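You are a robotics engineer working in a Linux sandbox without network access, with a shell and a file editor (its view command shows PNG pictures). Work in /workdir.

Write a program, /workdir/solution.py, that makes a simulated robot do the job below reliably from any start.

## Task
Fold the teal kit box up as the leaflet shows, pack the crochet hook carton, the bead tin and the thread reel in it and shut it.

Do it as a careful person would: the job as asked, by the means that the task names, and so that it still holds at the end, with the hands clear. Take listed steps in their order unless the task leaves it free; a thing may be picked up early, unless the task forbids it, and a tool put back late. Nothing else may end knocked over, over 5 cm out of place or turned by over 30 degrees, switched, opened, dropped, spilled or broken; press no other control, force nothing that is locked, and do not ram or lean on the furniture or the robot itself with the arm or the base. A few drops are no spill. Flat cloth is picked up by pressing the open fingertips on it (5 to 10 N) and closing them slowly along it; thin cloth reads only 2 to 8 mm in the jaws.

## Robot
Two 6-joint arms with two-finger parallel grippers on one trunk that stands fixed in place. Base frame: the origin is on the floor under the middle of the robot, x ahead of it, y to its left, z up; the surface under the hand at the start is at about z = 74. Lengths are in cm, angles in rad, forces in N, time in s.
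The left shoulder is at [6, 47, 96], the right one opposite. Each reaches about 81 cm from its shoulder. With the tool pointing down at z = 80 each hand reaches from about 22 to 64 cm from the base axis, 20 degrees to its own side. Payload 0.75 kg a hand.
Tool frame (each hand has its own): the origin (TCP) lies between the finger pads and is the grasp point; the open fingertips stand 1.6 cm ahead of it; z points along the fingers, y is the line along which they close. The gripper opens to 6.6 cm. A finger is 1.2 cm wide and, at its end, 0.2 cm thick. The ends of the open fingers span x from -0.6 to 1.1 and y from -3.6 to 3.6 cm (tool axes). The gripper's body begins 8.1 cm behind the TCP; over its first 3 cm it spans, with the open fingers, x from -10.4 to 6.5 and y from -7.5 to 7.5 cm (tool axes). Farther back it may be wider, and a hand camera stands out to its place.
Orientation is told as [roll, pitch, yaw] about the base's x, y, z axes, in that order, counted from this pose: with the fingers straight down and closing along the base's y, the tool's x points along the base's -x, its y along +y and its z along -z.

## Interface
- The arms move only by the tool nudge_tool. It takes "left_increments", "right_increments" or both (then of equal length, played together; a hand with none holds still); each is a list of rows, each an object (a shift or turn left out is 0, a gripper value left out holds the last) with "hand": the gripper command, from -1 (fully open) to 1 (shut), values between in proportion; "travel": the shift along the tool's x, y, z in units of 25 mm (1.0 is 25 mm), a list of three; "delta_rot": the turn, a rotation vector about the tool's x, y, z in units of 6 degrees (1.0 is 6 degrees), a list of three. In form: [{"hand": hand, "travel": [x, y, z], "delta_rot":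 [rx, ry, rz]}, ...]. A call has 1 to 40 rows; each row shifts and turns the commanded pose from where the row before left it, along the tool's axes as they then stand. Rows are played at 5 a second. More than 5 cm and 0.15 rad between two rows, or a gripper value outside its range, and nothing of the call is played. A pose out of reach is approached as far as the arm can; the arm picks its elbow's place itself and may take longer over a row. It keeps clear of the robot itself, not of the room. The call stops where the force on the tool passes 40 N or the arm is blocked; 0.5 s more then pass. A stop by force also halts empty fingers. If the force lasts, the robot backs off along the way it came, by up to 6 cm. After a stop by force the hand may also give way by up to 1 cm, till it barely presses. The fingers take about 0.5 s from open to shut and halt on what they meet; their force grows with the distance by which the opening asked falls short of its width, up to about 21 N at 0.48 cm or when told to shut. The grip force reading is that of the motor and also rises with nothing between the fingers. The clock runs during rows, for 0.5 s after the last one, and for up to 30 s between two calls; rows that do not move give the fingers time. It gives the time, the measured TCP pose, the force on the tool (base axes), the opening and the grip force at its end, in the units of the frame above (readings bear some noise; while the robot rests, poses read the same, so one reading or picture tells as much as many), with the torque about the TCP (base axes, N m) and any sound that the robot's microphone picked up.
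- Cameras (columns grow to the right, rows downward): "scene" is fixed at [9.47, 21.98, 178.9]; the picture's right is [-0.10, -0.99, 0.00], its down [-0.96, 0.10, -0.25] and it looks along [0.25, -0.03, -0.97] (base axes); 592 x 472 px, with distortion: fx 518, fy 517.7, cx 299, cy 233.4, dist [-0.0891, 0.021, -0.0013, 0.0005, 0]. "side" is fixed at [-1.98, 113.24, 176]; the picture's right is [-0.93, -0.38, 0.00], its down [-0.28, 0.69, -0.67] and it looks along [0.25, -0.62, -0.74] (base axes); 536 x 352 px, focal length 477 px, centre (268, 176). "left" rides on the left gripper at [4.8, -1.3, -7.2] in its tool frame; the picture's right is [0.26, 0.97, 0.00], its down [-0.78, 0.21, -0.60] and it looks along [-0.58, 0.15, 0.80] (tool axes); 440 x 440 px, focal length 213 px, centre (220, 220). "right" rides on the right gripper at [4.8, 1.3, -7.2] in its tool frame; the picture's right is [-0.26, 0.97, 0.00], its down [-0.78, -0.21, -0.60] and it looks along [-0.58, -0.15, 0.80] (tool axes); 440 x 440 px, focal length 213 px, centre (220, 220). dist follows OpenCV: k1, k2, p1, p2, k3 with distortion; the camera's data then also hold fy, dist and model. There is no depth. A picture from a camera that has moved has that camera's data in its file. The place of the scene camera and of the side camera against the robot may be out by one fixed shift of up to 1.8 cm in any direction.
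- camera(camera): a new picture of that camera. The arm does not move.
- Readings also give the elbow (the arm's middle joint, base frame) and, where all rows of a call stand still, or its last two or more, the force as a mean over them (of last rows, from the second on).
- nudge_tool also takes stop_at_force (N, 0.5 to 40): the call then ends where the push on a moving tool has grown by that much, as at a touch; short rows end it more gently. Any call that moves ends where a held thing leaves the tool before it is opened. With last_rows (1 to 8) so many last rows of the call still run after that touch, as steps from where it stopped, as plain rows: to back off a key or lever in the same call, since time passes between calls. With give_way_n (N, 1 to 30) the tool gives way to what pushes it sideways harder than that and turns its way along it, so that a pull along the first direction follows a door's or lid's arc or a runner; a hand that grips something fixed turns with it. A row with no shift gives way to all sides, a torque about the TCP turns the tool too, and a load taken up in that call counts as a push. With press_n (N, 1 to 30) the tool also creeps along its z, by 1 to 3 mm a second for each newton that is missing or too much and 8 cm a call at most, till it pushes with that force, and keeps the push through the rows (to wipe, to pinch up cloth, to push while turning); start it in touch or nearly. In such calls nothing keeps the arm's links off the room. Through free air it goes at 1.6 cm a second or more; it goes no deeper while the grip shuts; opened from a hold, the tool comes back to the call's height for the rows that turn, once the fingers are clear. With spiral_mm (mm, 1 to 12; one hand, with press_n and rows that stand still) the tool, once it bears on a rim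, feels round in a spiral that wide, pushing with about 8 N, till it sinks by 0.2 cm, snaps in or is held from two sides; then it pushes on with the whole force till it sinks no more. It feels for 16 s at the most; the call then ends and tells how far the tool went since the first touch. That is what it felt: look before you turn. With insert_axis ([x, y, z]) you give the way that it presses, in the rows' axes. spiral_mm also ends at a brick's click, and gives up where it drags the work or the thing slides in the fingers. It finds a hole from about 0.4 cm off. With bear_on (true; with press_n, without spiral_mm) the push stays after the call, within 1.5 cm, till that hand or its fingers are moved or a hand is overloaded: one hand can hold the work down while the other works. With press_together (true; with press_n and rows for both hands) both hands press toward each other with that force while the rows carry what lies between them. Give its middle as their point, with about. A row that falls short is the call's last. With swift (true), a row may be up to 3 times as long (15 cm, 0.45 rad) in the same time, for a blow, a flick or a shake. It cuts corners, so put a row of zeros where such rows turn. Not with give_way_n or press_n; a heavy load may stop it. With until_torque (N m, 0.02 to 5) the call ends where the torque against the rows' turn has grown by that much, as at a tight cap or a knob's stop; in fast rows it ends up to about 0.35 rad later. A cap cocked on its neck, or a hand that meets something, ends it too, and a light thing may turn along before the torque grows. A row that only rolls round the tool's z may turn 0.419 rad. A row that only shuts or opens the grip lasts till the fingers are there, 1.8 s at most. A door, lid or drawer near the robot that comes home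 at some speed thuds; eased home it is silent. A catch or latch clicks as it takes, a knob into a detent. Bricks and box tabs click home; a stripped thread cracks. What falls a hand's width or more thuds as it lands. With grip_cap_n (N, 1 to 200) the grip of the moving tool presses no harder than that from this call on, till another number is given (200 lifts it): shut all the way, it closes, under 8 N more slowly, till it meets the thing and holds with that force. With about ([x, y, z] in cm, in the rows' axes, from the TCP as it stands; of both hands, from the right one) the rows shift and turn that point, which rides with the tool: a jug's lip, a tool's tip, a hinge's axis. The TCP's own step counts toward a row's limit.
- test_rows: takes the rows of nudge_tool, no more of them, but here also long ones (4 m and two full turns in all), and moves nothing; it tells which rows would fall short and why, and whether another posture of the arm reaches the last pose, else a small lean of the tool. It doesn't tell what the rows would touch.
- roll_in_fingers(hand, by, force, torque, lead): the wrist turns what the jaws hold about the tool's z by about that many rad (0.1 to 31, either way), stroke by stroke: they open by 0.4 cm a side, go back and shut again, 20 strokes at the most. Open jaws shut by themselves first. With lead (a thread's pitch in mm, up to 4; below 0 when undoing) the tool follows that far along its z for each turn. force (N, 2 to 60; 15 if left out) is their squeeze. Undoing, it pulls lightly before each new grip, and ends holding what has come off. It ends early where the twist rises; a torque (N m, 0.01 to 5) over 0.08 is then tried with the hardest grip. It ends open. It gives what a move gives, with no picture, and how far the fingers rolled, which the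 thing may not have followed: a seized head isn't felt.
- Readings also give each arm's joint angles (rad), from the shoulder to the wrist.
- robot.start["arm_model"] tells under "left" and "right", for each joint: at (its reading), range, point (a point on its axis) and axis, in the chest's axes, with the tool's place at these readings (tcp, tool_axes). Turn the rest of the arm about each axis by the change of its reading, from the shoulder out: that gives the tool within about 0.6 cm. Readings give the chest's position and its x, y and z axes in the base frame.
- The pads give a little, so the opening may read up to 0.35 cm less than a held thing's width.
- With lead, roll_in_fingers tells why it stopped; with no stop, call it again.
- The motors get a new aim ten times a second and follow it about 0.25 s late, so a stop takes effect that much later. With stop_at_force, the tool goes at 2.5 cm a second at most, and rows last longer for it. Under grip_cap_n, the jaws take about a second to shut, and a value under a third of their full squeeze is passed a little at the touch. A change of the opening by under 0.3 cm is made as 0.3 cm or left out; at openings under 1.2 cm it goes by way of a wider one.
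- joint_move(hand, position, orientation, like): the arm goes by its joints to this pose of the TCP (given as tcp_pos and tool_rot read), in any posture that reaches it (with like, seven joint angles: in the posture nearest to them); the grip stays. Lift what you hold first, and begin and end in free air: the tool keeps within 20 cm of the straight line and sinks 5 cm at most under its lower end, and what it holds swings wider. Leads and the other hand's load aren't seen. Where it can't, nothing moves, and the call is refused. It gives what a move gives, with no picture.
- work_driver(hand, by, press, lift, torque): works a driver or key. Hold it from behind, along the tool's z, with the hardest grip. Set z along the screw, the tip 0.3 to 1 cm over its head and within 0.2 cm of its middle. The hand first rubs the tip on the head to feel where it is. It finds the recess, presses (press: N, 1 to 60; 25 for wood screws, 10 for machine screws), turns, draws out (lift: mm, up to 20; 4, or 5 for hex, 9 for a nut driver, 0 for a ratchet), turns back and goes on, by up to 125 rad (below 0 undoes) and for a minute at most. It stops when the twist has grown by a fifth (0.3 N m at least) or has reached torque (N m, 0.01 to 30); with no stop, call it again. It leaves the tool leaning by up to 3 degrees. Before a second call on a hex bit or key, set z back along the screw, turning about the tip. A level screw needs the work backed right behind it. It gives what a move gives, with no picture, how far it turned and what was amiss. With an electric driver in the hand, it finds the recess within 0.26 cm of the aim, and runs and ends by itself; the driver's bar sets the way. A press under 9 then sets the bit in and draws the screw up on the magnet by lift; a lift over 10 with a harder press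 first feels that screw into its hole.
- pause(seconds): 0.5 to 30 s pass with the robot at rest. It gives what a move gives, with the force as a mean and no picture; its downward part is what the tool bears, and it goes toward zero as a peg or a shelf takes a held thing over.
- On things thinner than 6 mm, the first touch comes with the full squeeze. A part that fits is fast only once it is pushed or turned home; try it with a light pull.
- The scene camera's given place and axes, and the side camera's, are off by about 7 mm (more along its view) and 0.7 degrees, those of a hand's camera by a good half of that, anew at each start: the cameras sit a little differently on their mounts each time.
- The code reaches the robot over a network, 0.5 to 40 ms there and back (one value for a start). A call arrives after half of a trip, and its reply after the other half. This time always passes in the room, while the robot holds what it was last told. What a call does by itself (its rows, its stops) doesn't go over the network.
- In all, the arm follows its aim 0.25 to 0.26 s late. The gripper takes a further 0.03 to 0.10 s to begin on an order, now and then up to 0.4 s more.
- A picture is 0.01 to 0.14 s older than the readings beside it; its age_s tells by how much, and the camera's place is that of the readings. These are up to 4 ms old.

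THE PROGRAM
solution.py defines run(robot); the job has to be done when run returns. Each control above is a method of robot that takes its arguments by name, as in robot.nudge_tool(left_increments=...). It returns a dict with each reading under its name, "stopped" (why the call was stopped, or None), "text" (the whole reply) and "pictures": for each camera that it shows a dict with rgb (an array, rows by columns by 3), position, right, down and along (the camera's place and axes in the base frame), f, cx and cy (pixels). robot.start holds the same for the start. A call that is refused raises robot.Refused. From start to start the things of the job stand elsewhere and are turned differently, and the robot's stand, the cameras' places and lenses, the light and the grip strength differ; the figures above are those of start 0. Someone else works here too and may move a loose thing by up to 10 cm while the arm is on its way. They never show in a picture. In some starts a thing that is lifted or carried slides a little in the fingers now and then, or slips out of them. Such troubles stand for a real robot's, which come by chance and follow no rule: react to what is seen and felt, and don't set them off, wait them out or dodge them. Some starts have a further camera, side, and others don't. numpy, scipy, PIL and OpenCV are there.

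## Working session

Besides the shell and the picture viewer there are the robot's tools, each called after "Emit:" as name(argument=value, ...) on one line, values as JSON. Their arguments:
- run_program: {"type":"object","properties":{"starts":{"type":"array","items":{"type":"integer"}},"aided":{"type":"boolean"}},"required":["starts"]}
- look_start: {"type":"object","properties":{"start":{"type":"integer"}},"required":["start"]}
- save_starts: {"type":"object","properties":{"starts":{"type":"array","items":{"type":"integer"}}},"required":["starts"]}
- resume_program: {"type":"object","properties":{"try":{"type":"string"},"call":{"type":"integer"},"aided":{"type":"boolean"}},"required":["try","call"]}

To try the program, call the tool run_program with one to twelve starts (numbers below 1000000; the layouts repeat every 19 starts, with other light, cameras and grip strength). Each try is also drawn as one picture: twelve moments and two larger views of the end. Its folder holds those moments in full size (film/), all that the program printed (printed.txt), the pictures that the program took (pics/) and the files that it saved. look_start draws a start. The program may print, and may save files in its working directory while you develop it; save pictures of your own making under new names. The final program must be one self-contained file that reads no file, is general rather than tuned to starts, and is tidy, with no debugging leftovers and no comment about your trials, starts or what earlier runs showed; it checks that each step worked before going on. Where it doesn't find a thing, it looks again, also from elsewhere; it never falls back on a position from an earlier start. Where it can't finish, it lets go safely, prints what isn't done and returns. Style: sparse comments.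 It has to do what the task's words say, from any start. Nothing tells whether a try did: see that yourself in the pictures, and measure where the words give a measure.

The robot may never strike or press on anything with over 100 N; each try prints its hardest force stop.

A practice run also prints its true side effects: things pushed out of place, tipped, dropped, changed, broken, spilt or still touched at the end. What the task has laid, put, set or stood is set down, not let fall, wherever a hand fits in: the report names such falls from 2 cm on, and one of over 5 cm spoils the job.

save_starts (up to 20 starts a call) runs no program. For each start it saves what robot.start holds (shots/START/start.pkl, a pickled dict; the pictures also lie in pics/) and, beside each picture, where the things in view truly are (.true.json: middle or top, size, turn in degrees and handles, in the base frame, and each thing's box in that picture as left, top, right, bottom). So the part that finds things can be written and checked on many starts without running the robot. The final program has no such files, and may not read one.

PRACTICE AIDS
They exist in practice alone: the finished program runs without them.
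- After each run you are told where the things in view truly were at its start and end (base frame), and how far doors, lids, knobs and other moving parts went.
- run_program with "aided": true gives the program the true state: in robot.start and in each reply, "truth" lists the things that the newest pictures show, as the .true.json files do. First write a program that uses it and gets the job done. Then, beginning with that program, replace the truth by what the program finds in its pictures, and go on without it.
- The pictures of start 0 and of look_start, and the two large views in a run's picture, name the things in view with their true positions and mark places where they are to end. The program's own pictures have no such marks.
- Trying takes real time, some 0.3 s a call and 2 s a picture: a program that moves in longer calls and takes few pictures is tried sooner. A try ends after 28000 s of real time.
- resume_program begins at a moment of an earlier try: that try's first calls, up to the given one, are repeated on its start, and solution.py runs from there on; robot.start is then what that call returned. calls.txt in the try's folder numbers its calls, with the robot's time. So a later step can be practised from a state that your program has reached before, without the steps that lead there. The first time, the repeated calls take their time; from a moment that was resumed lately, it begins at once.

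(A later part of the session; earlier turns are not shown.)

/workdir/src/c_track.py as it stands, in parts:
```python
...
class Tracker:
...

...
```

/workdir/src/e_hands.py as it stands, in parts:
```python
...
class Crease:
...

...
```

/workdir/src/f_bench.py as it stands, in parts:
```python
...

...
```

View /workdir/v/m.png

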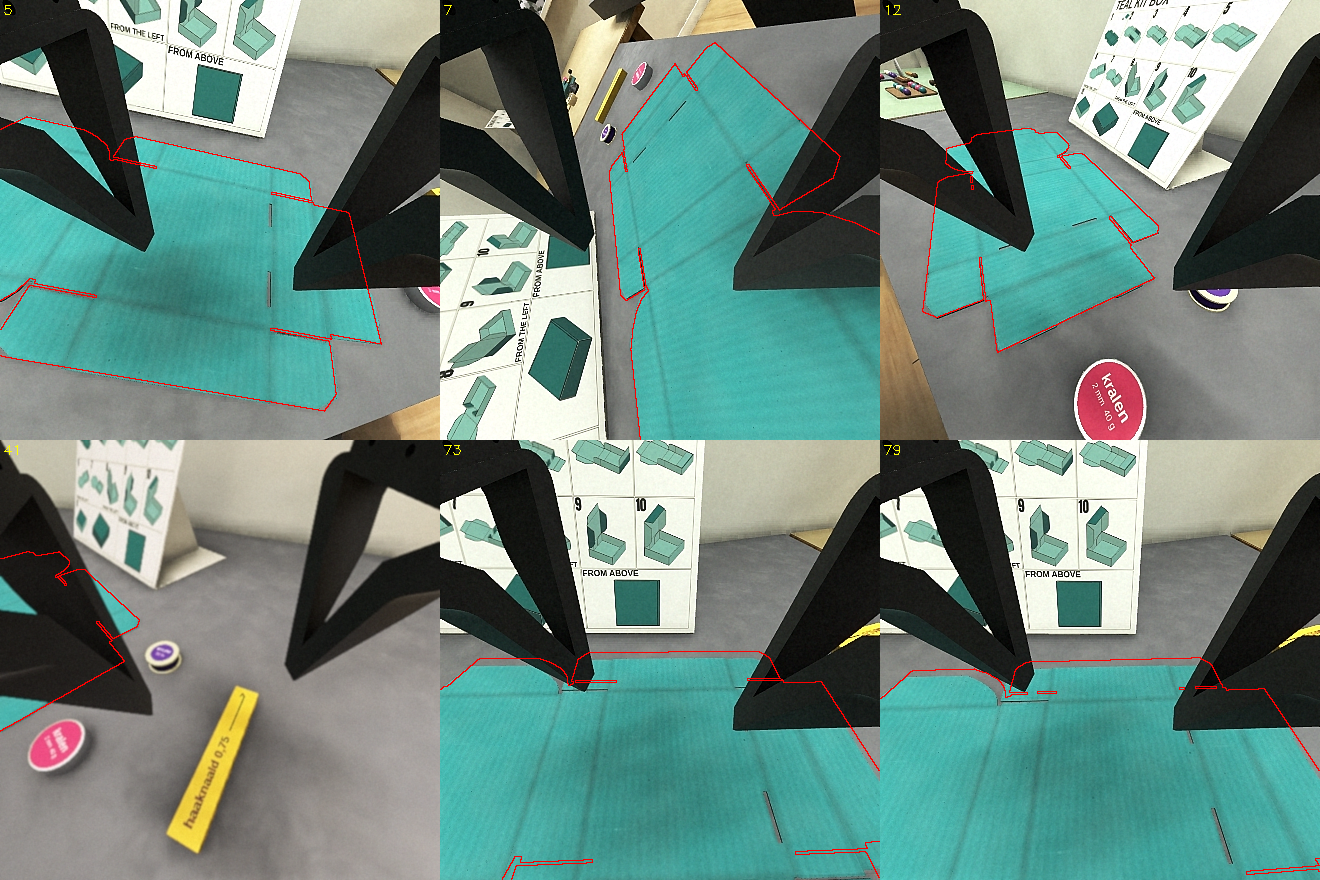

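```bash
cd /workdir
python3 - <<'E'
s=open('src/c_track.py').read()
a=s.index("        H = np.column_stack([coordinates(self.state + d)"); b=s.index("        blur = 4")
s=s[:a]+'''        def linearised(state):
            here = coordinates(state)
            H = np.column_stack([coordinates(state + d) - here for d in np.eye(len(state)) * .01]) / .01
            play = H[:, self.index[picture.camera]] * self.PLAY
            return here, H, H @ self.P @ H.T + play @ play.T

        prior = linearised(self.state)[2]
        precision = np.linalg.inv(prior)
'''+s[b:]
a=s.index("        gain = self.P @ H.T\n        self.state += gain @ precision"); b=s.index("        self.P -= gain @ (precision")
s=s[:a]+'''        state = self.state
        for _ in range(3):
            here, H, prior = linearised(state)
            gain, precision = self.P @ H.T, np.linalg.inv(prior)
            state = self.state + gain @ precision @ (z - here + H @ (state - self.state))
        self.state = state
'''+s[b:]
open('src/c_track.py','w').write(s)

s=open('src/f_bench.py').read()
s=s.replace("def viewpoints(hand, spot, distance=13):","def viewpoints(hand, spot, distance=18):")
a=s.index("    def slide_box"); b=s.index("    def note_things")
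s=s[:a]+'''    def slide_box(self, goal, within=.8):
        """Takes the box by a standing side, slides it to a place and squares it."""
        box, hands = self.box, self.hands
        end = -1 if box['near side'] > 60 else 1
        for _ in range(4):
            start, yaw = vec(box['x'], box['y']), box['yaw']
            if np.linalg.norm(start - goal) < within and abs(yaw) < 3 * within:
                return
            hands.stow('right')

            def way(pitch):
                poses = [(start + (goal - start) * k, about(UP, yaw * (1 - k))) for k in np.linspace(0, 1, 7)]
                return [Crease('left', vec(*xy, TABLE) + R @ vec(8.6 * end, 4, 0), R @ vec(end, 0, 0), pitch, sign)
                        .middle((0, 3.5), 0) for xy, R in poses]

            sign = Crease('left', box.point(8.6 * end, 4), box.direction(end, 0)).sign
            path = way(next((pitch for pitch in (0, 10, 20) if margin('left', way(pitch)) > 0), 30))
            pinch = shifted(path[0], box.direction(4.4 * end * cos(box[END[end] + ' side']), 0, -.2))
            hands.travel('left', shifted(pinch, 3.7 * UP)._replace(gap=4))
            hands.move('left', pinch)
            hands.move('left', pinch._replace(gap=0))
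            hands.move('left', *path, step=1.5, turn=3.5)
            free = path[-1]._replace(gap=4)
            hands.move('left', free, free, free, shifted(free, 6 * UP))
            for name, value, spread in (('x', goal[0], 1.5), ('y', goal[1], 1.5), ('yaw', 0, 5)):
                box.expect(name, value, spread)
            box.loosen(END[end] + ' side', 2)
            self.inspect('left', 0, 3)
        raise Setback('the box does not slide to its place')

'''+s[b:]
s=s.replace("FOLDING_PLACE, PACKING_PLACE = vec(39, 19), vec(39, 0)","FOLDING_PLACE, PACKING_PLACE = vec(39, 19), vec(39, 0)\nEND = {-1: 'near', 1: 'far'}")
open('src/f_bench.py','w').write(s)
s=open('src/g_fold.py').read().replace("END = {-1: 'near', 1: 'far'}\n",""); open('src/g_fold.py','w').write(s)
s=open('src/e_hands.py').read()
s=s.replace("def __init__(self, hand, origin, outward, pitch=0):","def __init__(self, hand, origin, outward, pitch=0, sign=None):").replace("self.sign = np.sign(cross","self.sign = sign or np.sign(cross")
open('src/e_hands.py','w').write(s)
s=open('src/h_job.py').read()
a=s.index("    def fold_near_side"); b=s.index("    def crease_inner_wall")
s=s[:a]+'''    def fold_first_side(self):
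        self.fold_flap('near side' if self.box.point(-8.6, 1)[0] > 30 else 'far side', 86)

    def fold_second_side(self):
        self.slide_box(FOLDING_PLACE, 1.5)
        self.fold_flap(min('near side', 'far side', key=self.angle), 86)

'''+s[b:]
s=s.replace("('fold the near side', fold_near_side)","('fold one side', fold_first_side)").replace("('fold the far side', fold_far_side)","('fold the other side', fold_second_side)")
s=s.replace("        self.slide_box(FOLDING_PLACE, 1.5)\n        self.fold_flap('inner', 20)","        self.slide_box(FOLDING_PLACE, 2.5)\n        self.fold_flap('inner', 20)")
open('src/h_job.py','w').write(s)
E
cat > mock.py <<'E'
"""Kinematic dry run of solution.py: perfect arms, folds follow a script. python3 mock.py START.."""
import sys,runpy,pickle,numpy as np,data
from scipy.spatial import cKDTree
from dry import hull,BODY
from xlib import R_of,rpy_of,rv2R,A,SH
S={-d['run']:d for d in data.shots() if d['cam']=='scene'}
for k in map(int,sys.argv[1:]):
    g=runpy.run_path('solution.py')['run'].__globals__; s=S[k]['s']; T=S[k]['T']
    g['friction_band']=lambda q:(np.zeros(6),np.zeros(6)); g['wind_up']=lambda *a:np.zeros(6)
    class M:
        class Refused(Exception): pass
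        def __init__(m):
            m.start=dict(S[k]['r']); m.p={a:(np.array(m.start[a+'_tcp_pos']),R_of(m.start[a+'_tool_rot'])) for a in SH}; m.g={a:6.6 for a in SH}; m.t=0; m.block=0; m.times={}
        def nudge_tool(m,left_increments=None,right_increments=None,**kw):
            rows={'left':left_increments,'right':right_increments}; n=max(len(v or []) for v in rows.values()); dm=zm=99; xm=0
            assert not(left_increments and right_increments) or len(left_increments)==len(right_increments)
            for i in range(n):
                for a,v in rows.items():
                    if not v: continue
                    r=v[i]; p,R=m.p[a]; m.p[a]=(p+R@A(*r['travel'])*2.5,R@rv2R(A(*r['delta_rot'])*np.radians(6)))
                    if 'hand' in r: m.g[a]=max((1-r['hand'])*3.3,m.block)
                H={a:hull(a,*m.p[a],m.g[a]) for a in SH}
                if np.linalg.norm(m.p['left'][0]-m.p['right'][0])<40: dm=min(dm,cKDTree(H['left']).query(H['right'],distance_upper_bound=8)[0].min())
                zm=min(zm,min((BODY[a]@m.p[a][1].T+m.p[a][0])[:,2].min() for a in SH)-74)
                h=H['left']; h=h[np.abs(h[:,1]-s['y']-7)<23]
                if len(h): xm=max(xm,(h[:,0]-.27*(h[:,2]-74)).max()-LEAF)
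            m.t+=n*.2+.5; sp=g['SPY']
            if dm<4 or zm<.8 or xm>-1: print('   [%d %s] clear %.1f low %.1f leaflet %.1f'%(sp.n,sp.tag,dm,zm,xm))
            r=dict(stopped=None,text='time_s',heard='')
            for a in SH: r.update({a+'_tcp_pos':list(m.p[a][0]),a+'_tool_rot':list(rpy_of(m.p[a][1])),a+'_finger_gap':m.g[a],a+'_gripper_force':0,a+'_contact_force':[0,0,0]})
            return r
        def camera(m,camera): return dict(pictures={camera:S[k]['r']['pictures'][camera]},text='')
        def pause(m,seconds): return m.nudge_tool([{'travel':[0,0,0],'delta_rot':[0,0,0]}])
    LEAF=max(55,g['footprint']((s['x'],s['y']),s['yaw'],{})[:,0].max()+2)
    m=M(); Tr=g['Tracker']; B=g['Bench']; F=g['Folder']
    def search(t,*a):
        for n in ('x','y','yaw'): t.expect(n,s[n],.1)
    def observe(t,*a):
        for n in g['FOLDS']: t.expect(n,t[n],.1)
        return True
    Tr.search=search; Tr.observe=observe; Tr.fit_fingertips=lambda *a:0
    def note(b,p,names=g['KINDS'],*a):
        for n,mm in (('tin','bead tin'),('reel','thread reel'),('carton','crochet hook carton')): b.things.setdefault(n,g['Spot'](A(*T[mm]['centre'][:2]),T[mm]['yaw']))
        return set(names)
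    B.note_things=note
    def wrap(c,name,before=None,after=None):
        f=getattr(c,name)
        def w(self,*a,**kw):
            before and before(self,*a); r=f(self,*a,**kw); after and after(self,*a); return r
        setattr(c,name,w)
    wrap(B,'carry',lambda b,h,n,*a:setattr(m,'block',g['KINDS'][n].width-.1),lambda b,*a:setattr(m,'block',0))
    wrap(F,'lever_up',after=lambda b,n:b.box.expect(n,b.box[n]+(8 if b.box[n]<25 else 25),1))
    wrap(F,'overbend',after=lambda b,n,*a:b.box.expect(n,78,1))
    F.skim=lambda b,c,p,r,f:-1.3
    wrap(F,'press_home',after=lambda b,*a:setattr(b.hands,'heard','click'))
    wrap(g['Job'],'attempt',after=lambda b,st:m.times.update({st.__name__:round(m.t)}))
    print('== start',k); g['run'](m); print(np.diff([0]+list(m.times.values())),'total',round(m.t))
E
./mk.py; time python3 mock.py 4 0; rm -f log.pkl marks.pkl
```

```text
1579 lines
== start 4
   [1 travel] clear 99.0 low 30.4 leaflet 0.0
   [2 travel] clear 99.0 low 30.4 leaflet 0.0
   [4 travel] clear 99.0 low 20.1 leaflet 0.0
   [6 travel] clear 99.0 low 10.8 leaflet 0.0
   [8 travel] clear 99.0 low 12.8 leaflet 0.0
   [9 travel] clear 99.0 low 13.2 leaflet 0.0
   [11 travel] clear 99.0 low 13.9 leaflet 0.0
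   [13 travel] clear 99.0 low 12.0 leaflet 0.0
   [15 travel] clear 99.0 low 14.8 leaflet 0.0
   [16 travel] clear 99.0 low 19.2 leaflet 0.0
   [18 travel] clear 99.0 low 19.3 leaflet 0.0
   [20 travel] clear 99.0 low 19.3 leaflet 0.0
   [21 travel] clear 99.0 low 19.1 leaflet 0.0
   [23 travel] clear 99.0 low 9.4 leaflet 0.0
   [25 travel] clear 99.0 low 12.8 leaflet 0.0
   [26 travel] clear 99.0 low 16.0 leaflet 0.0
   [28 travel] clear 99.0 low 11.7 leaflet 0.0
   [30 travel] clear 99.0 low 13.7 leaflet 0.0
   [32 travel] clear 99.0 low 10.1 leaflet 0.0
   [34 travel] clear 99.0 low 12.0 leaflet 0.0
   [36 travel] clear 99.0 low 14.2 leaflet 0.0
   [37 travel] clear 99.0 low 30.4 leaflet 0.0
   [39 travel] clear 99.0 low 20.4 leaflet 0.0
   [41 travel] clear 99.0 low 11.6 leaflet 0.0
   [42 carry] clear 99.0 low 8.5 leaflet 0.0
   [43 carry] clear 99.0 low 8.5 leaflet 0.0
   [44 carry] clear 99.0 low 10.3 leaflet 0.0
   [45 carry] clear 99.0 low 8.4 leaflet 0.0
   [46 carry] clear 99.0 low 8.4 leaflet 0.0
   [47 carry] clear 99.0 low 9.8 leaflet 0.0
   [48 travel] clear 99.0 low 17.4 leaflet 0.0
   [50 travel] clear 99.0 low 11.6 leaflet 0.0
   [51 carry] clear 99.0 low 8.5 leaflet 0.0
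   [52 carry] clear 99.0 low 8.5 leaflet 0.0
   [53 carry] clear 99.0 low 10.3 leaflet 0.0
   [54 carry] clear 99.0 low 8.4 leaflet 0.0
   [55 carry] clear 99.0 low 8.4 leaflet 0.0
   [56 carry] clear 99.0 low 9.8 leaflet 0.0
   [57 travel] clear 99.0 low 17.4 leaflet 0.0
   [59 travel] clear 99.0 low 8.9 leaflet 0.0
   [60 carry] clear 99.0 low 5.9 leaflet 0.0
   [61 carry] clear 99.0 low 5.9 leaflet 0.0
   [62 carry] clear 99.0 low 7.6 leaflet 0.0
   [63 carry] clear 99.0 low 5.8 leaflet 0.0
   [64 carry] clear 99.0 low 5.8 leaflet 0.0
   [65 carry] clear 99.0 low 7.2 leaflet 0.0
   [66 travel] clear 99.0 low 15.3 leaflet 0.0
   [67 travel] clear 99.0 low 27.3 leaflet 0.0
   [69 travel] clear 99.0 low 9.0 leaflet 0.0
   [70 lever_up] clear 99.0 low 8.0 leaflet 0.0
   [71 lever_up] clear 99.0 low 8.0 leaflet 0.0
   [72 lever_up] clear 99.0 low 2.9 leaflet 0.0
   [73 lever_up] clear 99.0 low 2.7 leaflet 0.0
   [75 travel] clear 99.0 low 11.0 leaflet 0.0
   [76 lever_up] clear 99.0 low 8.2 leaflet 0.0
   [77 lever_up] clear 99.0 low 8.2 leaflet 0.0
   [78 lever_up] clear 99.0 low 2.6 leaflet 0.0
   [79 lever_up] clear 99.0 low 1.8 leaflet 0.0
   [80 lever_up] clear 99.0 low 1.2 leaflet 0.0
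   [81 lever_up] clear 99.0 low 0.9 leaflet 0.0
   [82 lever_up] clear 99.0 low 1.3 leaflet 0.0
   [84 travel] clear 99.0 low 12.6 leaflet 0.0
   [85 lever_up] clear 99.0 low 8.2 leaflet 0.0
   [86 lever_up] clear 99.0 low 8.2 leaflet 0.0
   [87 lever_up] clear 99.0 low 8.2 leaflet 0.0
   [88 lever_up] clear 99.0 low 8.2 leaflet 0.0
   [89 lever_up] clear 99.0 low 1.3 leaflet 0.0
   [90 lever_up] clear 99.0 low 0.9 leaflet 0.0
   [91 lever_up] clear 99.0 low 1.3 leaflet 0.0
   [93 travel] clear 99.0 low 17.4 leaflet 0.0
   [95 travel] clear 99.0 low 14.5 leaflet 0.0
   [96 lever_up] clear 99.0 low 8.2 leaflet 0.0
   [97 lever_up] clear 99.0 low 8.2 leaflet 0.0
   [98 lever_up] clear 99.0 low 8.2 leaflet 0.0
   [99 lever_up] clear 99.0 low 2.0 leaflet 0.0
   [100 lever_up] clear 99.0 low 1.4 leaflet 0.0
   [101 lever_up] clear 99.0 low 0.9 leaflet 0.0
   [102 lever_up] clear 99.0 low 1.3 leaflet 0.0
   [104 travel] clear 99.0 low 17.4 leaflet 0.0
   [106 travel] clear 99.0 low 15.0 leaflet 0.0
   [107 slide_box] clear 99.0 low 11.3 leaflet 0.0
   [108 slide_box] clear 99.0 low 11.3 leaflet 0.0
   [109 slide_box] clear 99.0 low 11.5 leaflet 0.0
   [110 slide_box] clear 99.0 low 11.5 leaflet 0.0
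   [111 travel] clear 99.0 low 17.5 leaflet 0.0
   [113 travel] clear 99.0 low 27.3 leaflet 0.0
   [115 travel] clear 99.0 low 9.2 leaflet 0.0
   [116 lever_up] clear 99.0 low 8.2 leaflet 0.0
   [117 lever_up] clear 99.0 low 8.1 leaflet 0.0
   [118 lever_up] clear 99.0 low 2.9 leaflet 0.0
   [119 lever_up] clear 99.0 low 2.7 leaflet 0.0
   [121 travel] clear 99.0 low 11.0 leaflet 0.0
   [122 lever_up] clear 99.0 low 8.2 leaflet 0.0
   [123 lever_up] clear 99.0 low 8.2 leaflet 0.0
   [124 lever_up] clear 99.0 low 2.6 leaflet 0.0
   [125 lever_up] clear 99.0 low 1.8 leaflet 0.0
   [126 lever_up] clear 99.0 low 1.2 leaflet 0.0
   [127 lever_up] clear 99.0 low 0.9 leaflet 0.0
   [128 lever_up] clear 99.0 low 1.3 leaflet 0.0
   [130 travel] clear 99.0 low 12.5 leaflet 0.0
   [131 lever_up] clear 99.0 low 8.2 leaflet 0.0
   [132 lever_up] clear 99.0 low 8.2 leaflet 0.0
   [133 lever_up] clear 99.0 low 8.1 leaflet 0.0
   [134 lever_up] clear 99.0 low 8.1 leaflet 0.0
   [135 lever_up] clear 99.0 low 1.3 leaflet 0.0
   [136 lever_up] clear 99.0 low 0.9 leaflet 0.0
   [137 lever_up] clear 99.0 low 1.3 leaflet 0.0
   [139 travel] clear 99.0 low 17.3 leaflet 0.0
   [141 travel] clear 99.0 low 14.5 leaflet 0.0
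   [142 lever_up] clear 99.0 low 8.2 leaflet 0.0
   [143 lever_up] clear 99.0 low 8.2 leaflet 0.0
   [144 lever_up] clear 99.0 low 8.1 leaflet 0.0
   [145 lever_up] clear 99.0 low 2.0 leaflet 0.0
   [146 lever_up] clear 99.0 low 1.4 leaflet 0.0
   [147 lever_up] clear 99.0 low 0.9 leaflet 0.0
   [148 lever_up] clear 99.0 low 1.3 leaflet 0.0
   [150 travel] clear 99.0 low 17.3 leaflet 0.0
   [152 travel] clear 99.0 low 27.3 leaflet 0.0
   [154 travel] clear 99.0 low 9.0 leaflet 0.0
   [155 lever_up] clear 99.0 low 8.0 leaflet 0.0
   [156 lever_up] clear 99.0 low 8.0 leaflet 0.0
   [157 lever_up] clear 99.0 low 2.9 leaflet 0.0
   [158 lever_up] clear 99.0 low 2.7 leaflet 0.0
   [160 travel] clear 99.0 low 11.1 leaflet 0.0
   [161 lever_up] clear 99.0 low 8.2 leaflet 0.0
   [162 lever_up] clear 99.0 low 8.2 leaflet 0.0
   [163 lever_up] clear 99.0 low 2.6 leaflet 0.0
   [164 lever_up] clear 99.0 low 1.8 leaflet 0.0
   [165 lever_up] clear 99.0 low 1.2 leaflet 0.0
   [166 lever_up] clear 99.0 low 0.9 leaflet 0.0
   [167 lever_up] clear 99.0 low 1.3 leaflet 0.0
   [169 travel] clear 99.0 low 17.8 leaflet 0.0
   [170 travel] clear 99.0 low 30.4 leaflet 0.0
   [172 travel] clear 99.0 low 17.6 leaflet 0.0
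   [174 travel] clear 99.0 low 8.9 leaflet 0.0
   [175 carry] clear 99.0 low 5.9 leaflet 0.0
   [176 carry] clear 99.0 low 5.9 leaflet 0.0
   [177 carry] clear 99.0 low 7.6 leaflet 0.0
   [178 carry] clear 99.0 low 5.8 leaflet 0.0
   [179 carry] clear 99.0 low 5.8 leaflet 0.0
   [180 carry] clear 99.0 low 7.2 leaflet 0.0
   [181 travel] clear 99.0 low 15.3 leaflet 0.0
   [182 travel] clear 99.0 low 15.0 leaflet 0.0
   [183 slide_box] clear 99.0 low 11.3 leaflet 0.0
   [184 slide_box] clear 99.0 low 11.3 leaflet 0.0
   [185 slide_box] clear 99.0 low 11.5 leaflet 0.0
   [186 slide_box] clear 99.0 low 11.5 leaflet 0.0
   [187 travel] clear 99.0 low 17.5 leaflet 0.0
   [189 travel] clear 99.0 low 6.6 leaflet 0.0
   [190 hold_down] clear 99.0 low 5.4 leaflet 0.0
   [191 travel] clear 99.0 low 5.4 leaflet 0.0
   [193 travel] clear 99.0 low 5.4 leaflet 0.0
   [194 twist_ear] clear 99.0 low 5.4 leaflet 0.0
   [195 twist_ear] clear 99.0 low 5.4 leaflet 0.0
   [196 twist_ear] clear 99.0 low 5.4 leaflet 0.0
   [197 twist_ear] clear 99.0 low 5.4 leaflet 0.0
   [198 travel] clear 99.0 low 5.4 leaflet 0.0
   [200 travel] clear 99.0 low 5.4 leaflet 0.0
   [201 twist_ear] clear 99.0 low 5.4 leaflet 0.0
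   [202 twist_ear] clear 99.0 low 5.4 leaflet 0.0
   [203 twist_ear] clear 99.0 low 5.4 leaflet 0.0
   [204 twist_ear] clear 99.0 low 5.4 leaflet 0.0
   [205 travel] clear 99.0 low 5.4 leaflet 0.0
   [207 travel] clear 99.0 low 5.4 leaflet 0.0
   [208 ] clear 99.0 low 5.4 leaflet 0.0
   [209 travel] clear 99.0 low 5.8 leaflet 0.0
   [210 hold_down] clear 99.0 low 4.6 leaflet 0.0
   [211 travel] clear 99.0 low 4.6 leaflet 0.0
   [212 roll_front_over] clear 99.0 low 3.3 leaflet 0.0
   [213 roll_front_over] clear 99.0 low 4.6 leaflet 0.0
   [214 roll_front_over] clear 6.7 low 4.6 leaflet 0.0
   [215 roll_front_over] clear 4.7 low 4.6 leaflet 0.0
   [216 roll_front_over] clear 4.9 low 4.6 leaflet 0.0
   [217 roll_front_over] clear 5.3 low 4.6 leaflet 0.0
   [218 press_home] clear 3.6 low 4.6 leaflet 0.0
   [219 press_home] clear 3.9 low 8.0 leaflet 0.0
   [220 press_home] clear 4.2 low 7.0 leaflet 0.0
   [221 press_home] clear 4.4 low 7.0 leaflet 0.0
   [222 press_home] clear 4.4 low 7.0 leaflet 0.0
   [223 press_home] clear 4.4 low 7.0 leaflet 0.0
   [224 press_home] clear 4.4 low 7.0 leaflet 0.0
   [225 press_home] clear 3.4 low 7.0 leaflet 0.0
   [226 ] clear 3.4 low 10.0 leaflet 0.0
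   [227 travel] clear 1.8 low 13.9 leaflet 0.0
   [228 travel] clear 99.0 low 17.4 leaflet 0.0
   [230 travel] clear 99.0 low 24.3 leaflet 0.0
   [232 travel] clear 99.0 low 6.6 leaflet 0.0
   [233 bear_on_front] clear 99.0 low 4.6 leaflet 0.0
   [234 travel] clear 99.0 low 4.6 leaflet 0.0
   [236 travel] clear 99.0 low 4.6 leaflet 0.0
   [237 sweep_ear] clear 7.4 low 4.6 leaflet 0.0
   [238 travel] clear 99.0 low 4.6 leaflet 0.0
   [240 travel] clear 99.0 low 4.6 leaflet 0.0
   [241 sweep_ear] clear 7.9 low 4.6 leaflet 0.0
   [242 travel] clear 99.0 low 4.6 leaflet 0.0
   [244 ] clear 99.0 low 4.6 leaflet 0.0
   [245 travel] clear 99.0 low 6.1 leaflet 0.0
   [246 travel] clear 99.0 low 8.9 leaflet 0.0
   [247 travel] clear 99.0 low 27.3 leaflet 0.0
   [249 travel] clear 99.0 low 9.0 leaflet 0.0
   [250 lever_up] clear 99.0 low 8.0 leaflet 0.0
   [251 lever_up] clear 99.0 low 8.0 leaflet 0.0
   [252 lever_up] clear 99.0 low 2.9 leaflet 0.0
   [253 lever_up] clear 99.0 low 2.7 leaflet 0.0
   [255 travel] clear 99.0 low 10.8 leaflet 0.0
   [256 lever_up] clear 99.0 low 8.2 leaflet 0.0
   [257 lever_up] clear 99.0 low 8.2 leaflet 0.0
   [258 lever_up] clear 99.0 low 2.6 leaflet 0.0
   [259 lever_up] clear 99.0 low 1.8 leaflet 0.0
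   [260 lever_up] clear 99.0 low 1.2 leaflet 0.0
   [261 lever_up] clear 99.0 low 0.9 leaflet 0.0
   [262 lever_up] clear 99.0 low 1.3 leaflet 0.0
   [264 travel] clear 99.0 low 12.2 leaflet 0.0
   [265 lever_up] clear 99.0 low 8.2 leaflet 0.0
   [266 lever_up] clear 99.0 low 8.2 leaflet 0.0
   [267 lever_up] clear 99.0 low 8.2 leaflet 0.0
   [268 lever_up] clear 99.0 low 8.2 leaflet 0.0
   [269 lever_up] clear 99.0 low 1.4 leaflet 0.0
   [270 lever_up] clear 99.0 low 0.9 leaflet 0.0
   [271 lever_up] clear 99.0 low 1.3 leaflet 0.0
   [273 travel] clear 99.0 low 17.4 leaflet 0.0
   [275 travel] clear 99.0 low 14.4 leaflet 0.0
   [276 overbend] clear 99.0 low 8.2 leaflet 0.0
   [277 overbend] clear 99.0 low 1.8 leaflet 0.0
   [278 overbend] clear 99.0 low 2.2 leaflet 0.0
   [280 travel] clear 99.0 low 17.4 leaflet 0.0
   [282 travel] clear 99.0 low 27.3 leaflet 0.0
   [284 travel] clear 99.0 low 9.2 leaflet 0.0
   [285 lever_up] clear 99.0 low 8.2 leaflet 0.0
   [286 lever_up] clear 99.0 low 8.1 leaflet 0.0
   [287 lever_up] clear 99.0 low 2.9 leaflet 0.0
   [288 lever_up] clear 99.0 low 2.7 leaflet 0.0
   [290 travel] clear 99.0 low 10.8 leaflet 0.0
   [291 lever_up] clear 99.0 low 8.2 leaflet 0.0
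   [292 lever_up] clear 99.0 low 8.2 leaflet 0.0
   [293 lever_up] clear 99.0 low 2.6 leaflet 0.0
   [294 lever_up] clear 99.0 low 1.8 leaflet 0.0
   [295 lever_up] clear 99.0 low 1.2 leaflet 0.0
   [296 lever_up] clear 99.0 low 0.9 leaflet 0.0
   [297 lever_up] clear 99.0 low 1.3 leaflet 0.0
   [299 travel] clear 99.0 low 12.2 leaflet 0.0
   [300 lever_up] clear 99.0 low 8.2 leaflet 0.0
   [301 lever_up] clear 99.0 low 8.2 leaflet 0.0
   [302 lever_up] clear 99.0 low 8.1 leaflet 0.0
   [303 lever_up] clear 99.0 low 8.1 leaflet 0.0
   [304 lever_up] clear 99.0 low 1.4 leaflet 0.0
   [305 lever_up] clear 99.0 low 0.9 leaflet 0.0
   [306 lever_up] clear 99.0 low 1.3 leaflet 0.0
   [308 travel] clear 99.0 low 17.3 leaflet 0.0
   [310 travel] clear 99.0 low 14.4 leaflet 0.0
   [311 overbend] clear 99.0 low 8.2 leaflet 0.0
   [312 overbend] clear 99.0 low 1.8 leaflet 0.0
   [313 overbend] clear 99.0 low 2.2 leaflet 0.0
   [315 travel] clear 99.0 low 17.3 leaflet 0.0
   [317 travel] clear 99.0 low 27.3 leaflet 0.0
   [319 travel] clear 99.0 low 9.2 leaflet 0.0
   [320 lever_up] clear 99.0 low 8.2 leaflet 0.0
   [321 lever_up] clear 99.0 low 8.1 leaflet 0.0
   [322 lever_up] clear 99.0 low 2.9 leaflet 0.0
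   [323 lever_up] clear 99.0 low 2.7 leaflet 0.0
   [325 travel] clear 99.0 low 10.8 leaflet 0.0
   [326 lever_up] clear 99.0 low 8.2 leaflet 0.0
   [327 lever_up] clear 99.0 low 8.2 leaflet 0.0
   [328 lever_up] clear 99.0 low 2.6 leaflet 0.0
   [329 lever_up] clear 99.0 low 1.8 leaflet 0.0
   [330 lever_up] clear 99.0 low 1.2 leaflet 0.0
   [331 lever_up] clear 99.0 low 0.9 leaflet 0.0
   [332 lever_up] clear 99.0 low 1.3 leaflet 0.0
   [334 travel] clear 99.0 low 12.1 leaflet 0.0
   [335 lever_up] clear 99.0 low 8.2 leaflet 0.0
   [336 lever_up] clear 99.0 low 8.2 leaflet 0.0
   [337 lever_up] clear 99.0 low 8.1 leaflet 0.0
   [338 lever_up] clear 99.0 low 8.1 leaflet 0.0
   [339 lever_up] clear 99.0 low 1.5 leaflet 0.0
   [340 lever_up] clear 99.0 low 0.9 leaflet 0.0
   [341 lever_up] clear 99.0 low 1.4 leaflet 0.0
   [343 travel] clear 99.0 low 17.3 leaflet 0.0
   [345 travel] clear 99.0 low 14.4 leaflet 0.0
   [346 overbend] clear 99.0 low 8.2 leaflet 0.0
   [347 overbend] clear 99.0 low 1.9 leaflet 0.0
   [348 overbend] clear 99.0 low 2.3 leaflet 0.0
   [350 travel] clear 99.0 low 17.3 leaflet 0.0
   [352 travel] clear 99.0 low 27.3 leaflet 0.0
   [353 travel] clear 99.0 low 6.6 leaflet 0.0
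   [354 bear_on_front] clear 99.0 low 4.6 leaflet 0.0
   [355 travel] clear 99.0 low 4.6 leaflet 0.0
   [357 travel] clear 99.0 low 4.6 leaflet 0.0
   [358 ] clear 99.0 low 4.6 leaflet 0.0
   [359 ] clear 99.0 low 4.6 leaflet 0.0
   [360 ] clear 99.0 low 4.6 leaflet 0.0
   [361 ] clear 99.0 low 4.6 leaflet 0.0
   [362 ] clear 99.0 low 4.6 leaflet 0.0
   [363 travel] clear 99.0 low 6.1 leaflet 0.0
   [365 travel] clear 99.0 low 6.1 leaflet 0.0
   [367 travel] clear 99.0 low 6.1 leaflet 0.0
   [368 travel] clear 99.0 low 8.8 leaflet 0.0
   [370 travel] clear 99.0 low 11.6 leaflet 0.0
   [371 carry] clear 99.0 low 8.5 leaflet 0.0
   [372 carry] clear 99.0 low 8.5 leaflet 0.0
   [373 carry] clear 99.0 low 10.3 leaflet 0.0
   [374 carry] clear 99.0 low 8.6 leaflet 0.0
   [375 carry] clear 99.0 low 8.6 leaflet 0.0
   [376 carry] clear 99.0 low 10.0 leaflet 0.0
   [377 travel] clear 99.0 low 17.4 leaflet 0.0
   [379 travel] clear 99.0 low 20.4 leaflet 0.0
   [381 travel] clear 99.0 low 10.3 leaflet 0.0
   [382 carry] clear 99.0 low 7.3 leaflet 0.0
   [383 carry] clear 99.0 low 7.3 leaflet 0.0
   [384 carry] clear 99.0 low 9.1 leaflet 0.0
   [385 carry] clear 99.0 low 7.4 leaflet 0.0
   [386 carry] clear 99.0 low 7.4 leaflet 0.0
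   [387 carry] clear 99.0 low 8.7 leaflet 0.0
< truncated lines 315-383 >
...8.5 leaflet 0.0
   [54 carry] clear 99.0 low 9.8 leaflet 0.0
   [55 travel] clear 99.0 low 17.9 leaflet 0.0
   [56 travel] clear 99.0 low 17.6 leaflet 0.0
   [58 travel] clear 99.0 low 10.3 leaflet 0.0
   [59 carry] clear 99.0 low 7.3 leaflet 0.0
   [60 carry] clear 99.0 low 7.3 leaflet 0.0
   [61 carry] clear 99.0 low 9.1 leaflet 0.0
   [62 carry] clear 99.0 low 7.2 leaflet 0.0
   [63 carry] clear 99.0 low 7.2 leaflet 0.0
   [64 carry] clear 99.0 low 8.6 leaflet 0.0
   [65 travel] clear 99.0 low 16.7 leaflet 0.0
   [66 travel] clear 99.0 low 20.4 leaflet 0.0
   [68 travel] clear 99.0 low 11.6 leaflet 0.0
   [69 carry] clear 99.0 low 8.5 leaflet 0.0
   [70 carry] clear 99.0 low 8.5 leaflet 0.0
   [71 carry] clear 99.0 low 10.3 leaflet 0.0
   [72 carry] clear 99.0 low 8.4 leaflet 0.0
   [73 carry] clear 99.0 low 8.4 leaflet 0.0
   [74 carry] clear 99.0 low 9.8 leaflet 0.0
   [75 travel] clear 99.0 low 17.9 leaflet 0.0
   [76 travel] clear 99.0 low 27.3 leaflet 0.0
   [78 travel] clear 99.0 low 9.2 leaflet 0.0
   [79 lever_up] clear 99.0 low 8.2 leaflet 0.0
   [80 lever_up] clear 99.0 low 8.1 leaflet 0.0
   [81 lever_up] clear 99.0 low 2.9 leaflet 0.0
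   [82 lever_up] clear 99.0 low 2.7 leaflet 0.0
   [84 travel] clear 99.0 low 11.0 leaflet 0.0
   [85 lever_up] clear 99.0 low 8.2 leaflet 0.0
   [86 lever_up] clear 99.0 low 8.2 leaflet 0.0
   [87 lever_up] clear 99.0 low 2.6 leaflet 0.0
   [88 lever_up] clear 99.0 low 1.8 leaflet 0.0
   [89 lever_up] clear 99.0 low 1.2 leaflet 0.0
   [90 lever_up] clear 99.0 low 0.9 leaflet 0.0
   [91 lever_up] clear 99.0 low 1.3 leaflet 0.0
   [93 travel] clear 99.0 low 12.5 leaflet 0.0
   [94 lever_up] clear 99.0 low 8.2 leaflet 0.0
   [95 lever_up] clear 99.0 low 8.2 leaflet 0.0
   [96 lever_up] clear 99.0 low 8.1 leaflet 0.0
   [97 lever_up] clear 99.0 low 8.1 leaflet 0.0
   [98 lever_up] clear 99.0 low 1.3 leaflet 0.0
   [99 lever_up] clear 99.0 low 0.9 leaflet 0.0
   [100 lever_up] clear 99.0 low 1.3 leaflet 0.0
   [102 travel] clear 99.0 low 17.3 leaflet 0.0
   [104 travel] clear 99.0 low 14.5 leaflet 0.0
   [105 lever_up] clear 99.0 low 8.2 leaflet 0.0
   [106 lever_up] clear 99.0 low 8.2 leaflet 0.0
   [107 lever_up] clear 99.0 low 8.1 leaflet 0.0
   [108 lever_up] clear 99.0 low 2.0 leaflet 0.0
   [109 lever_up] clear 99.0 low 1.4 leaflet 0.0
   [110 lever_up] clear 99.0 low 0.9 leaflet 0.0
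   [111 lever_up] clear 99.0 low 1.3 leaflet 0.0
   [113 travel] clear 99.0 low 17.3 leaflet 0.0
   [115 travel] clear 99.0 low 15.0 leaflet 0.0
   [116 slide_box] clear 99.0 low 11.3 leaflet 0.0
   [117 slide_box] clear 99.0 low 11.3 leaflet 0.0
   [118 slide_box] clear 99.0 low 11.5 leaflet 0.0
   [119 slide_box] clear 99.0 low 11.5 leaflet 0.0
   [120 travel] clear 99.0 low 17.5 leaflet 0.0
   [122 travel] clear 99.0 low 27.3 leaflet 0.0
   [124 travel] clear 99.0 low 9.0 leaflet 0.0
   [125 lever_up] clear 99.0 low 8.0 leaflet 0.0
   [126 lever_up] clear 99.0 low 8.0 leaflet 0.0
   [127 lever_up] clear 99.0 low 2.9 leaflet 0.0
   [128 lever_up] clear 99.0 low 2.7 leaflet 0.0
   [130 travel] clear 99.0 low 11.0 leaflet 0.0
   [131 lever_up] clear 99.0 low 8.2 leaflet 0.0
   [132 lever_up] clear 99.0 low 8.2 leaflet 0.0
   [133 lever_up] clear 99.0 low 2.6 leaflet 0.0
   [134 lever_up] clear 99.0 low 1.8 leaflet 0.0
   [135 lever_up] clear 99.0 low 1.2 leaflet 0.0
   [136 lever_up] clear 99.0 low 0.9 leaflet 0.0
   [137 lever_up] clear 99.0 low 1.3 leaflet 0.0
   [139 travel] clear 99.0 low 12.6 leaflet 0.0
   [140 lever_up] clear 99.0 low 8.2 leaflet 0.0
   [141 lever_up] clear 99.0 low 8.2 leaflet 0.0
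   [142 lever_up] clear 99.0 low 8.2 leaflet 0.0
   [143 lever_up] clear 99.0 low 8.2 leaflet 0.0
   [144 lever_up] clear 99.0 low 1.3 leaflet 0.0
   [145 lever_up] clear 99.0 low 0.9 leaflet 0.0
   [146 lever_up] clear 99.0 low 1.3 leaflet 0.0
   [148 travel] clear 99.0 low 17.4 leaflet 0.0
   [150 travel] clear 99.0 low 14.5 leaflet 0.0
   [151 lever_up] clear 99.0 low 8.2 leaflet 0.0
   [152 lever_up] clear 99.0 low 8.2 leaflet 0.0
   [153 lever_up] clear 99.0 low 8.2 leaflet 0.0
   [154 lever_up] clear 99.0 low 2.0 leaflet 0.0
   [155 lever_up] clear 99.0 low 1.4 leaflet 0.0
   [156 lever_up] clear 99.0 low 0.9 leaflet 0.0
   [157 lever_up] clear 99.0 low 1.3 leaflet 0.0
   [159 travel] clear 99.0 low 17.4 leaflet 0.0
   [161 travel] clear 99.0 low 27.3 leaflet 0.0
   [163 travel] clear 99.0 low 9.0 leaflet 0.0
   [164 lever_up] clear 99.0 low 8.0 leaflet 0.0
   [165 lever_up] clear 99.0 low 8.0 leaflet 0.0
   [166 lever_up] clear 99.0 low 2.9 leaflet 0.0
   [167 lever_up] clear 99.0 low 2.7 leaflet 0.0
   [169 travel] clear 99.0 low 11.1 leaflet 0.0
   [170 lever_up] clear 99.0 low 8.2 leaflet 0.0
   [171 lever_up] clear 99.0 low 8.2 leaflet 0.0
   [172 lever_up] clear 99.0 low 2.6 leaflet 0.0
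   [173 lever_up] clear 99.0 low 1.8 leaflet 0.0
   [174 lever_up] clear 99.0 low 1.2 leaflet 0.0
   [175 lever_up] clear 99.0 low 0.9 leaflet 0.0
   [176 lever_up] clear 99.0 low 1.3 leaflet 0.0
   [178 travel] clear 99.0 low 17.8 leaflet 0.0
   [179 travel] clear 99.0 low 30.4 leaflet 0.0
   [181 travel] clear 99.0 low 30.4 leaflet 0.0
   [182 travel] clear 99.0 low 15.0 leaflet 0.0
   [183 slide_box] clear 99.0 low 11.3 leaflet 0.0
   [184 slide_box] clear 99.0 low 11.3 leaflet 0.0
   [185 slide_box] clear 99.0 low 11.5 leaflet 0.0
   [186 slide_box] clear 99.0 low 11.5 leaflet 0.0
   [187 travel] clear 99.0 low 17.5 leaflet 0.0
   [189 travel] clear 99.0 low 6.6 leaflet 0.0
   [190 hold_down] clear 99.0 low 5.4 leaflet 0.0
   [191 travel] clear 99.0 low 5.4 leaflet 0.0
   [193 travel] clear 99.0 low 5.4 leaflet 0.0
   [194 twist_ear] clear 99.0 low 5.4 leaflet 0.0
   [195 twist_ear] clear 99.0 low 5.4 leaflet 0.0
   [196 twist_ear] clear 99.0 low 5.4 leaflet 0.0
   [197 twist_ear] clear 99.0 low 5.4 leaflet 0.0
   [198 travel] clear 99.0 low 5.4 leaflet 0.0
   [200 travel] clear 99.0 low 5.4 leaflet 0.0
   [201 twist_ear] clear 99.0 low 5.4 leaflet 0.0
   [202 twist_ear] clear 99.0 low 5.4 leaflet 0.0
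   [203 twist_ear] clear 99.0 low 5.4 leaflet 0.0
   [204 twist_ear] clear 99.0 low 5.4 leaflet 0.0
   [205 travel] clear 99.0 low 5.4 leaflet 0.0
   [207 travel] clear 99.0 low 5.4 leaflet 0.0
   [208 ] clear 99.0 low 5.4 leaflet 0.0
   [209 travel] clear 99.0 low 5.8 leaflet 0.0
   [210 hold_down] clear 99.0 low 4.6 leaflet 0.0
   [211 travel] clear 99.0 low 4.6 leaflet 0.0
   [212 roll_front_over] clear 99.0 low 3.3 leaflet 0.0
   [213 roll_front_over] clear 99.0 low 4.6 leaflet 0.0
   [214 roll_front_over] clear 6.7 low 4.6 leaflet 0.0
   [215 roll_front_over] clear 4.7 low 4.6 leaflet 0.0
   [216 roll_front_over] clear 4.9 low 4.6 leaflet 0.0
   [217 roll_front_over] clear 5.3 low 4.6 leaflet 0.0
   [218 press_home] clear 3.6 low 4.6 leaflet 0.0
   [219 press_home] clear 3.9 low 8.0 leaflet 0.0
   [220 press_home] clear 4.2 low 7.0 leaflet 0.0
   [221 press_home] clear 4.4 low 7.0 leaflet 0.0
   [222 press_home] clear 4.4 low 7.0 leaflet 0.0
   [223 press_home] clear 4.4 low 7.0 leaflet 0.0
   [224 press_home] clear 4.4 low 7.0 leaflet 0.0
   [225 press_home] clear 3.4 low 7.0 leaflet 0.0
   [226 ] clear 3.4 low 10.0 leaflet 0.0
   [227 travel] clear 1.8 low 13.9 leaflet 0.0
   [228 travel] clear 99.0 low 17.4 leaflet 0.0
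   [230 travel] clear 99.0 low 24.3 leaflet 0.0
   [232 travel] clear 99.0 low 6.6 leaflet 0.0
   [233 bear_on_front] clear 99.0 low 4.6 leaflet 0.0
   [234 travel] clear 99.0 low 4.6 leaflet 0.0
   [236 travel] clear 99.0 low 4.6 leaflet 0.0
   [237 sweep_ear] clear 7.4 low 4.6 leaflet 0.0
   [238 travel] clear 99.0 low 4.6 leaflet 0.0
   [240 travel] clear 99.0 low 4.6 leaflet 0.0
   [241 sweep_ear] clear 7.9 low 4.6 leaflet 0.0
   [242 travel] clear 99.0 low 4.6 leaflet 0.0
   [244 ] clear 99.0 low 4.6 leaflet 0.0
   [245 travel] clear 99.0 low 6.1 leaflet 0.0
   [246 travel] clear 99.0 low 8.9 leaflet 0.0
   [247 travel] clear 99.0 low 27.3 leaflet 0.0
   [249 travel] clear 99.0 low 9.0 leaflet 0.0
   [250 lever_up] clear 99.0 low 8.0 leaflet 0.0
   [251 lever_up] clear 99.0 low 8.0 leaflet 0.0
   [252 lever_up] clear 99.0 low 2.9 leaflet 0.0
   [253 lever_up] clear 99.0 low 2.7 leaflet 0.0
   [255 travel] clear 99.0 low 10.8 leaflet 0.0
   [256 lever_up] clear 99.0 low 8.2 leaflet 0.0
   [257 lever_up] clear 99.0 low 8.2 leaflet 0.0
   [258 lever_up] clear 99.0 low 2.6 leaflet 0.0
   [259 lever_up] clear 99.0 low 1.8 leaflet 0.0
   [260 lever_up] clear 99.0 low 1.2 leaflet 0.0
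   [261 lever_up] clear 99.0 low 0.9 leaflet 0.0
   [262 lever_up] clear 99.0 low 1.3 leaflet 0.0
   [264 travel] clear 99.0 low 12.2 leaflet 0.0
   [265 lever_up] clear 99.0 low 8.2 leaflet 0.0
   [266 lever_up] clear 99.0 low 8.2 leaflet 0.0
   [267 lever_up] clear 99.0 low 8.2 leaflet 0.0
   [268 lever_up] clear 99.0 low 8.2 leaflet 0.0
   [269 lever_up] clear 99.0 low 1.4 leaflet 0.0
   [270 lever_up] clear 99.0 low 0.9 leaflet 0.0
   [271 lever_up] clear 99.0 low 1.3 leaflet 0.0
   [273 travel] clear 99.0 low 17.4 leaflet 0.0
   [275 travel] clear 99.0 low 14.4 leaflet 0.0
   [276 overbend] clear 99.0 low 8.2 leaflet 0.0
   [277 overbend] clear 99.0 low 1.8 leaflet 0.0
   [278 overbend] clear 99.0 low 2.2 leaflet 0.0
   [280 travel] clear 99.0 low 17.4 leaflet 0.0
   [282 travel] clear 99.0 low 27.3 leaflet 0.0
   [284 travel] clear 99.0 low 9.2 leaflet 0.0
   [285 lever_up] clear 99.0 low 8.2 leaflet 0.1
   [286 lever_up] clear 99.0 low 8.1 leaflet 0.0
   [287 lever_up] clear 99.0 low 2.9 leaflet 0.0
   [288 lever_up] clear 99.0 low 2.7 leaflet 0.0
   [290 travel] clear 99.0 low 10.8 leaflet 0.0
   [291 lever_up] clear 99.0 low 8.2 leaflet 0.0
   [292 lever_up] clear 99.0 low 8.2 leaflet 0.0
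   [293 lever_up] clear 99.0 low 2.6 leaflet 0.0
   [294 lever_up] clear 99.0 low 1.8 leaflet 0.0
   [295 lever_up] clear 99.0 low 1.2 leaflet 0.0
   [296 lever_up] clear 99.0 low 0.9 leaflet 0.0
   [297 lever_up] clear 99.0 low 1.3 leaflet 0.0
   [299 travel] clear 99.0 low 12.2 leaflet 0.0
   [300 lever_up] clear 99.0 low 8.2 leaflet 0.0
   [301 lever_up] clear 99.0 low 8.2 leaflet 0.0
   [302 lever_up] clear 99.0 low 8.1 leaflet 0.0
   [303 lever_up] clear 99.0 low 8.1 leaflet 0.0
   [304 lever_up] clear 99.0 low 1.4 leaflet 0.0
   [305 lever_up] clear 99.0 low 0.9 leaflet 0.0
   [306 lever_up] clear 99.0 low 1.3 leaflet 0.0
   [308 travel] clear 99.0 low 17.3 leaflet 0.0
   [310 travel] clear 99.0 low 14.4 leaflet 0.0
   [311 overbend] clear 99.0 low 8.2 leaflet 0.0
   [312 overbend] clear 99.0 low 1.8 leaflet 0.0
   [313 overbend] clear 99.0 low 2.2 leaflet 0.0
   [315 travel] clear 99.0 low 17.3 leaflet 0.0
   [317 travel] clear 99.0 low 27.3 leaflet 0.0
   [319 travel] clear 99.0 low 9.2 leaflet 0.0
   [320 lever_up] clear 99.0 low 8.2 leaflet 0.0
   [321 lever_up] clear 99.0 low 8.1 leaflet 0.0
   [322 lever_up] clear 99.0 low 2.9 leaflet 0.0
   [323 lever_up] clear 99.0 low 2.7 leaflet 0.0
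   [325 travel] clear 99.0 low 10.8 leaflet 0.0
   [326 lever_up] clear 99.0 low 8.2 leaflet 0.0
   [327 lever_up] clear 99.0 low 8.2 leaflet 0.0
   [328 lever_up] clear 99.0 low 2.6 leaflet 0.0
   [329 lever_up] clear 99.0 low 1.8 leaflet 0.0
   [330 lever_up] clear 99.0 low 1.2 leaflet 0.0
   [331 lever_up] clear 99.0 low 0.9 leaflet 0.0
   [332 lever_up] clear 99.0 low 1.3 leaflet 0.0
   [334 travel] clear 99.0 low 12.1 leaflet 0.0
   [335 lever_up] clear 99.0 low 8.2 leaflet 0.0
   [336 lever_up] clear 99.0 low 8.2 leaflet 0.0
   [337 lever_up] clear 99.0 low 8.1 leaflet 0.0
   [338 lever_up] clear 99.0 low 8.1 leaflet 0.0
   [339 lever_up] clear 99.0 low 1.5 leaflet 0.0
   [340 lever_up] clear 99.0 low 0.9 leaflet 0.0
   [341 lever_up] clear 99.0 low 1.4 leaflet 0.0
   [343 travel] clear 99.0 low 17.3 leaflet 0.0
   [345 travel] clear 99.0 low 14.4 leaflet 0.0
   [346 overbend] clear 99.0 low 8.2 leaflet 0.0
   [347 overbend] clear 99.0 low 1.9 leaflet 0.0
   [348 overbend] clear 99.0 low 2.3 leaflet 0.0
   [350 travel] clear 99.0 low 17.3 leaflet 0.0
   [352 travel] clear 99.0 low 27.3 leaflet 0.0
   [353 travel] clear 99.0 low 6.6 leaflet 0.0
   [354 bear_on_front] clear 99.0 low 4.6 leaflet 0.0
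   [355 travel] clear 99.0 low 4.6 leaflet 0.0
   [357 travel] clear 99.0 low 4.6 leaflet 0.0
   [358 ] clear 99.0 low 4.6 leaflet 0.0
   [359 ] clear 99.0 low 4.6 leaflet 0.0
   [360 ] clear 99.0 low 4.6 leaflet 0.0
   [361 ] clear 99.0 low 4.6 leaflet 0.0
   [362 ] clear 99.0 low 4.6 leaflet 0.0
   [363 travel] clear 99.0 low 6.1 leaflet 0.0
   [365 travel] clear 99.0 low 6.1 leaflet 0.0
   [367 travel] clear 99.0 low 6.1 leaflet 0.0
   [368 travel] clear 99.0 low 8.8 leaflet 0.0
   [370 travel] clear 99.0 low 11.5 leaflet 0.0
   [371 carry] clear 99.0 low 8.5 leaflet 0.0
   [372 carry] clear 99.0 low 8.5 leaflet 0.0
   [373 carry] clear 99.0 low 10.3 leaflet 0.0
   [374 carry] clear 99.0 low 8.6 leaflet 0.0
   [375 carry] clear 99.0 low 8.6 leaflet 0.0
   [376 carry] clear 99.0 low 10.0 leaflet 0.0
   [377 travel] clear 99.0 low 17.4 leaflet 0.0
   [379 travel] clear 99.0 low 20.4 leaflet 0.0
   [381 travel] clear 99.0 low 10.3 leaflet 0.0
   [382 carry] clear 99.0 low 7.3 leaflet 0.0
   [383 carry] clear 99.0 low 7.3 leaflet 0.0
   [384 carry] clear 99.0 low 9.1 leaflet 0.0
   [385 carry] clear 99.0 low 7.4 leaflet 0.0
   [386 carry] clear 99.0 low 7.4 leaflet 0.0
   [387 carry] clear 99.0 low 8.7 leaflet 0.0
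   [388 travel] clear 99.0 low 16.2 leaflet 0.0
   [390 travel] clear 99.0 low 20.4 leaflet 0.0
   [392 travel] clear 99.0 low 7.3 leaflet 0.0
   [393 carry] clear 99.0 low 4.3 leaflet 0.0
   [394 carry] clear 99.0 low 4.3 leaflet 0.0
   [395 carry] clear 99.0 low 6.1 leaflet 0.0
   [396 carry] clear 99.0 low 4.4 leaflet 0.0
   [397 carry] clear 99.0 low 4.4 leaflet 0.0
   [398 carry] clear 99.0 low 5.7 leaflet 0.0
   [399 travel] clear 99.0 low 13.2 leaflet 0.0
   [401 travel] clear 99.0 low 6.6 leaflet 0.0
   [402 bear_on_front] clear 99.0 low 4.6 leaflet 0.0
   [403 travel] clear 99.0 low 4.6 leaflet 0.0
   [405 travel] clear 99.0 low 3.4 leaflet 0.0
   [406 bring_lid_over] clear 99.0 low 3.1 leaflet 0.0
   [407 bring_lid_over] clear 99.0 low 4.6 leaflet 0.0
   [408 tuck_flap] clear 7.9 low 4.6 leaflet 0.0
   [409 tuck_flap] clear 7.6 low 4.6 leaflet 0.0
   [410 tuck_flap] clear 99.0 low 7.9 leaflet 0.0
   [411 tuck_flap] clear 99.0 low 7.2 leaflet 0.0
   [413 tuck_flap] clear 7.8 low 7.1 leaflet 0.0
   [414 tuck_flap] clear 7.9 low 4.9 leaflet 0.0
   [415 tuck_flap] clear 99.0 low 5.5 leaflet 0.0
   [416 tuck_flap] clear 99.0 low 4.2 leaflet 0.0
   [417 tuck_flap] clear 99.0 low 5.5 leaflet 0.0
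   [418 travel] clear 99.0 low 10.6 leaflet 0.0
   [419 travel] clear 99.0 low 10.6 leaflet 0.0
   [421 travel] clear 99.0 low 24.3 leaflet 0.0
   [423 travel] clear 99.0 low 24.3 leaflet 0.0
0@0 1@34 2@74 3@114 4@160 5@177 6@188 7@208 8@231 9@244 10@316 11@351 12@366 13@400 calls 423 5s


[105  70  66  75  28  23  53  54  32 130  58  32  58  51] total 839
real	0m10.034s
user	0m9.892s
sys	0m0.206s
```

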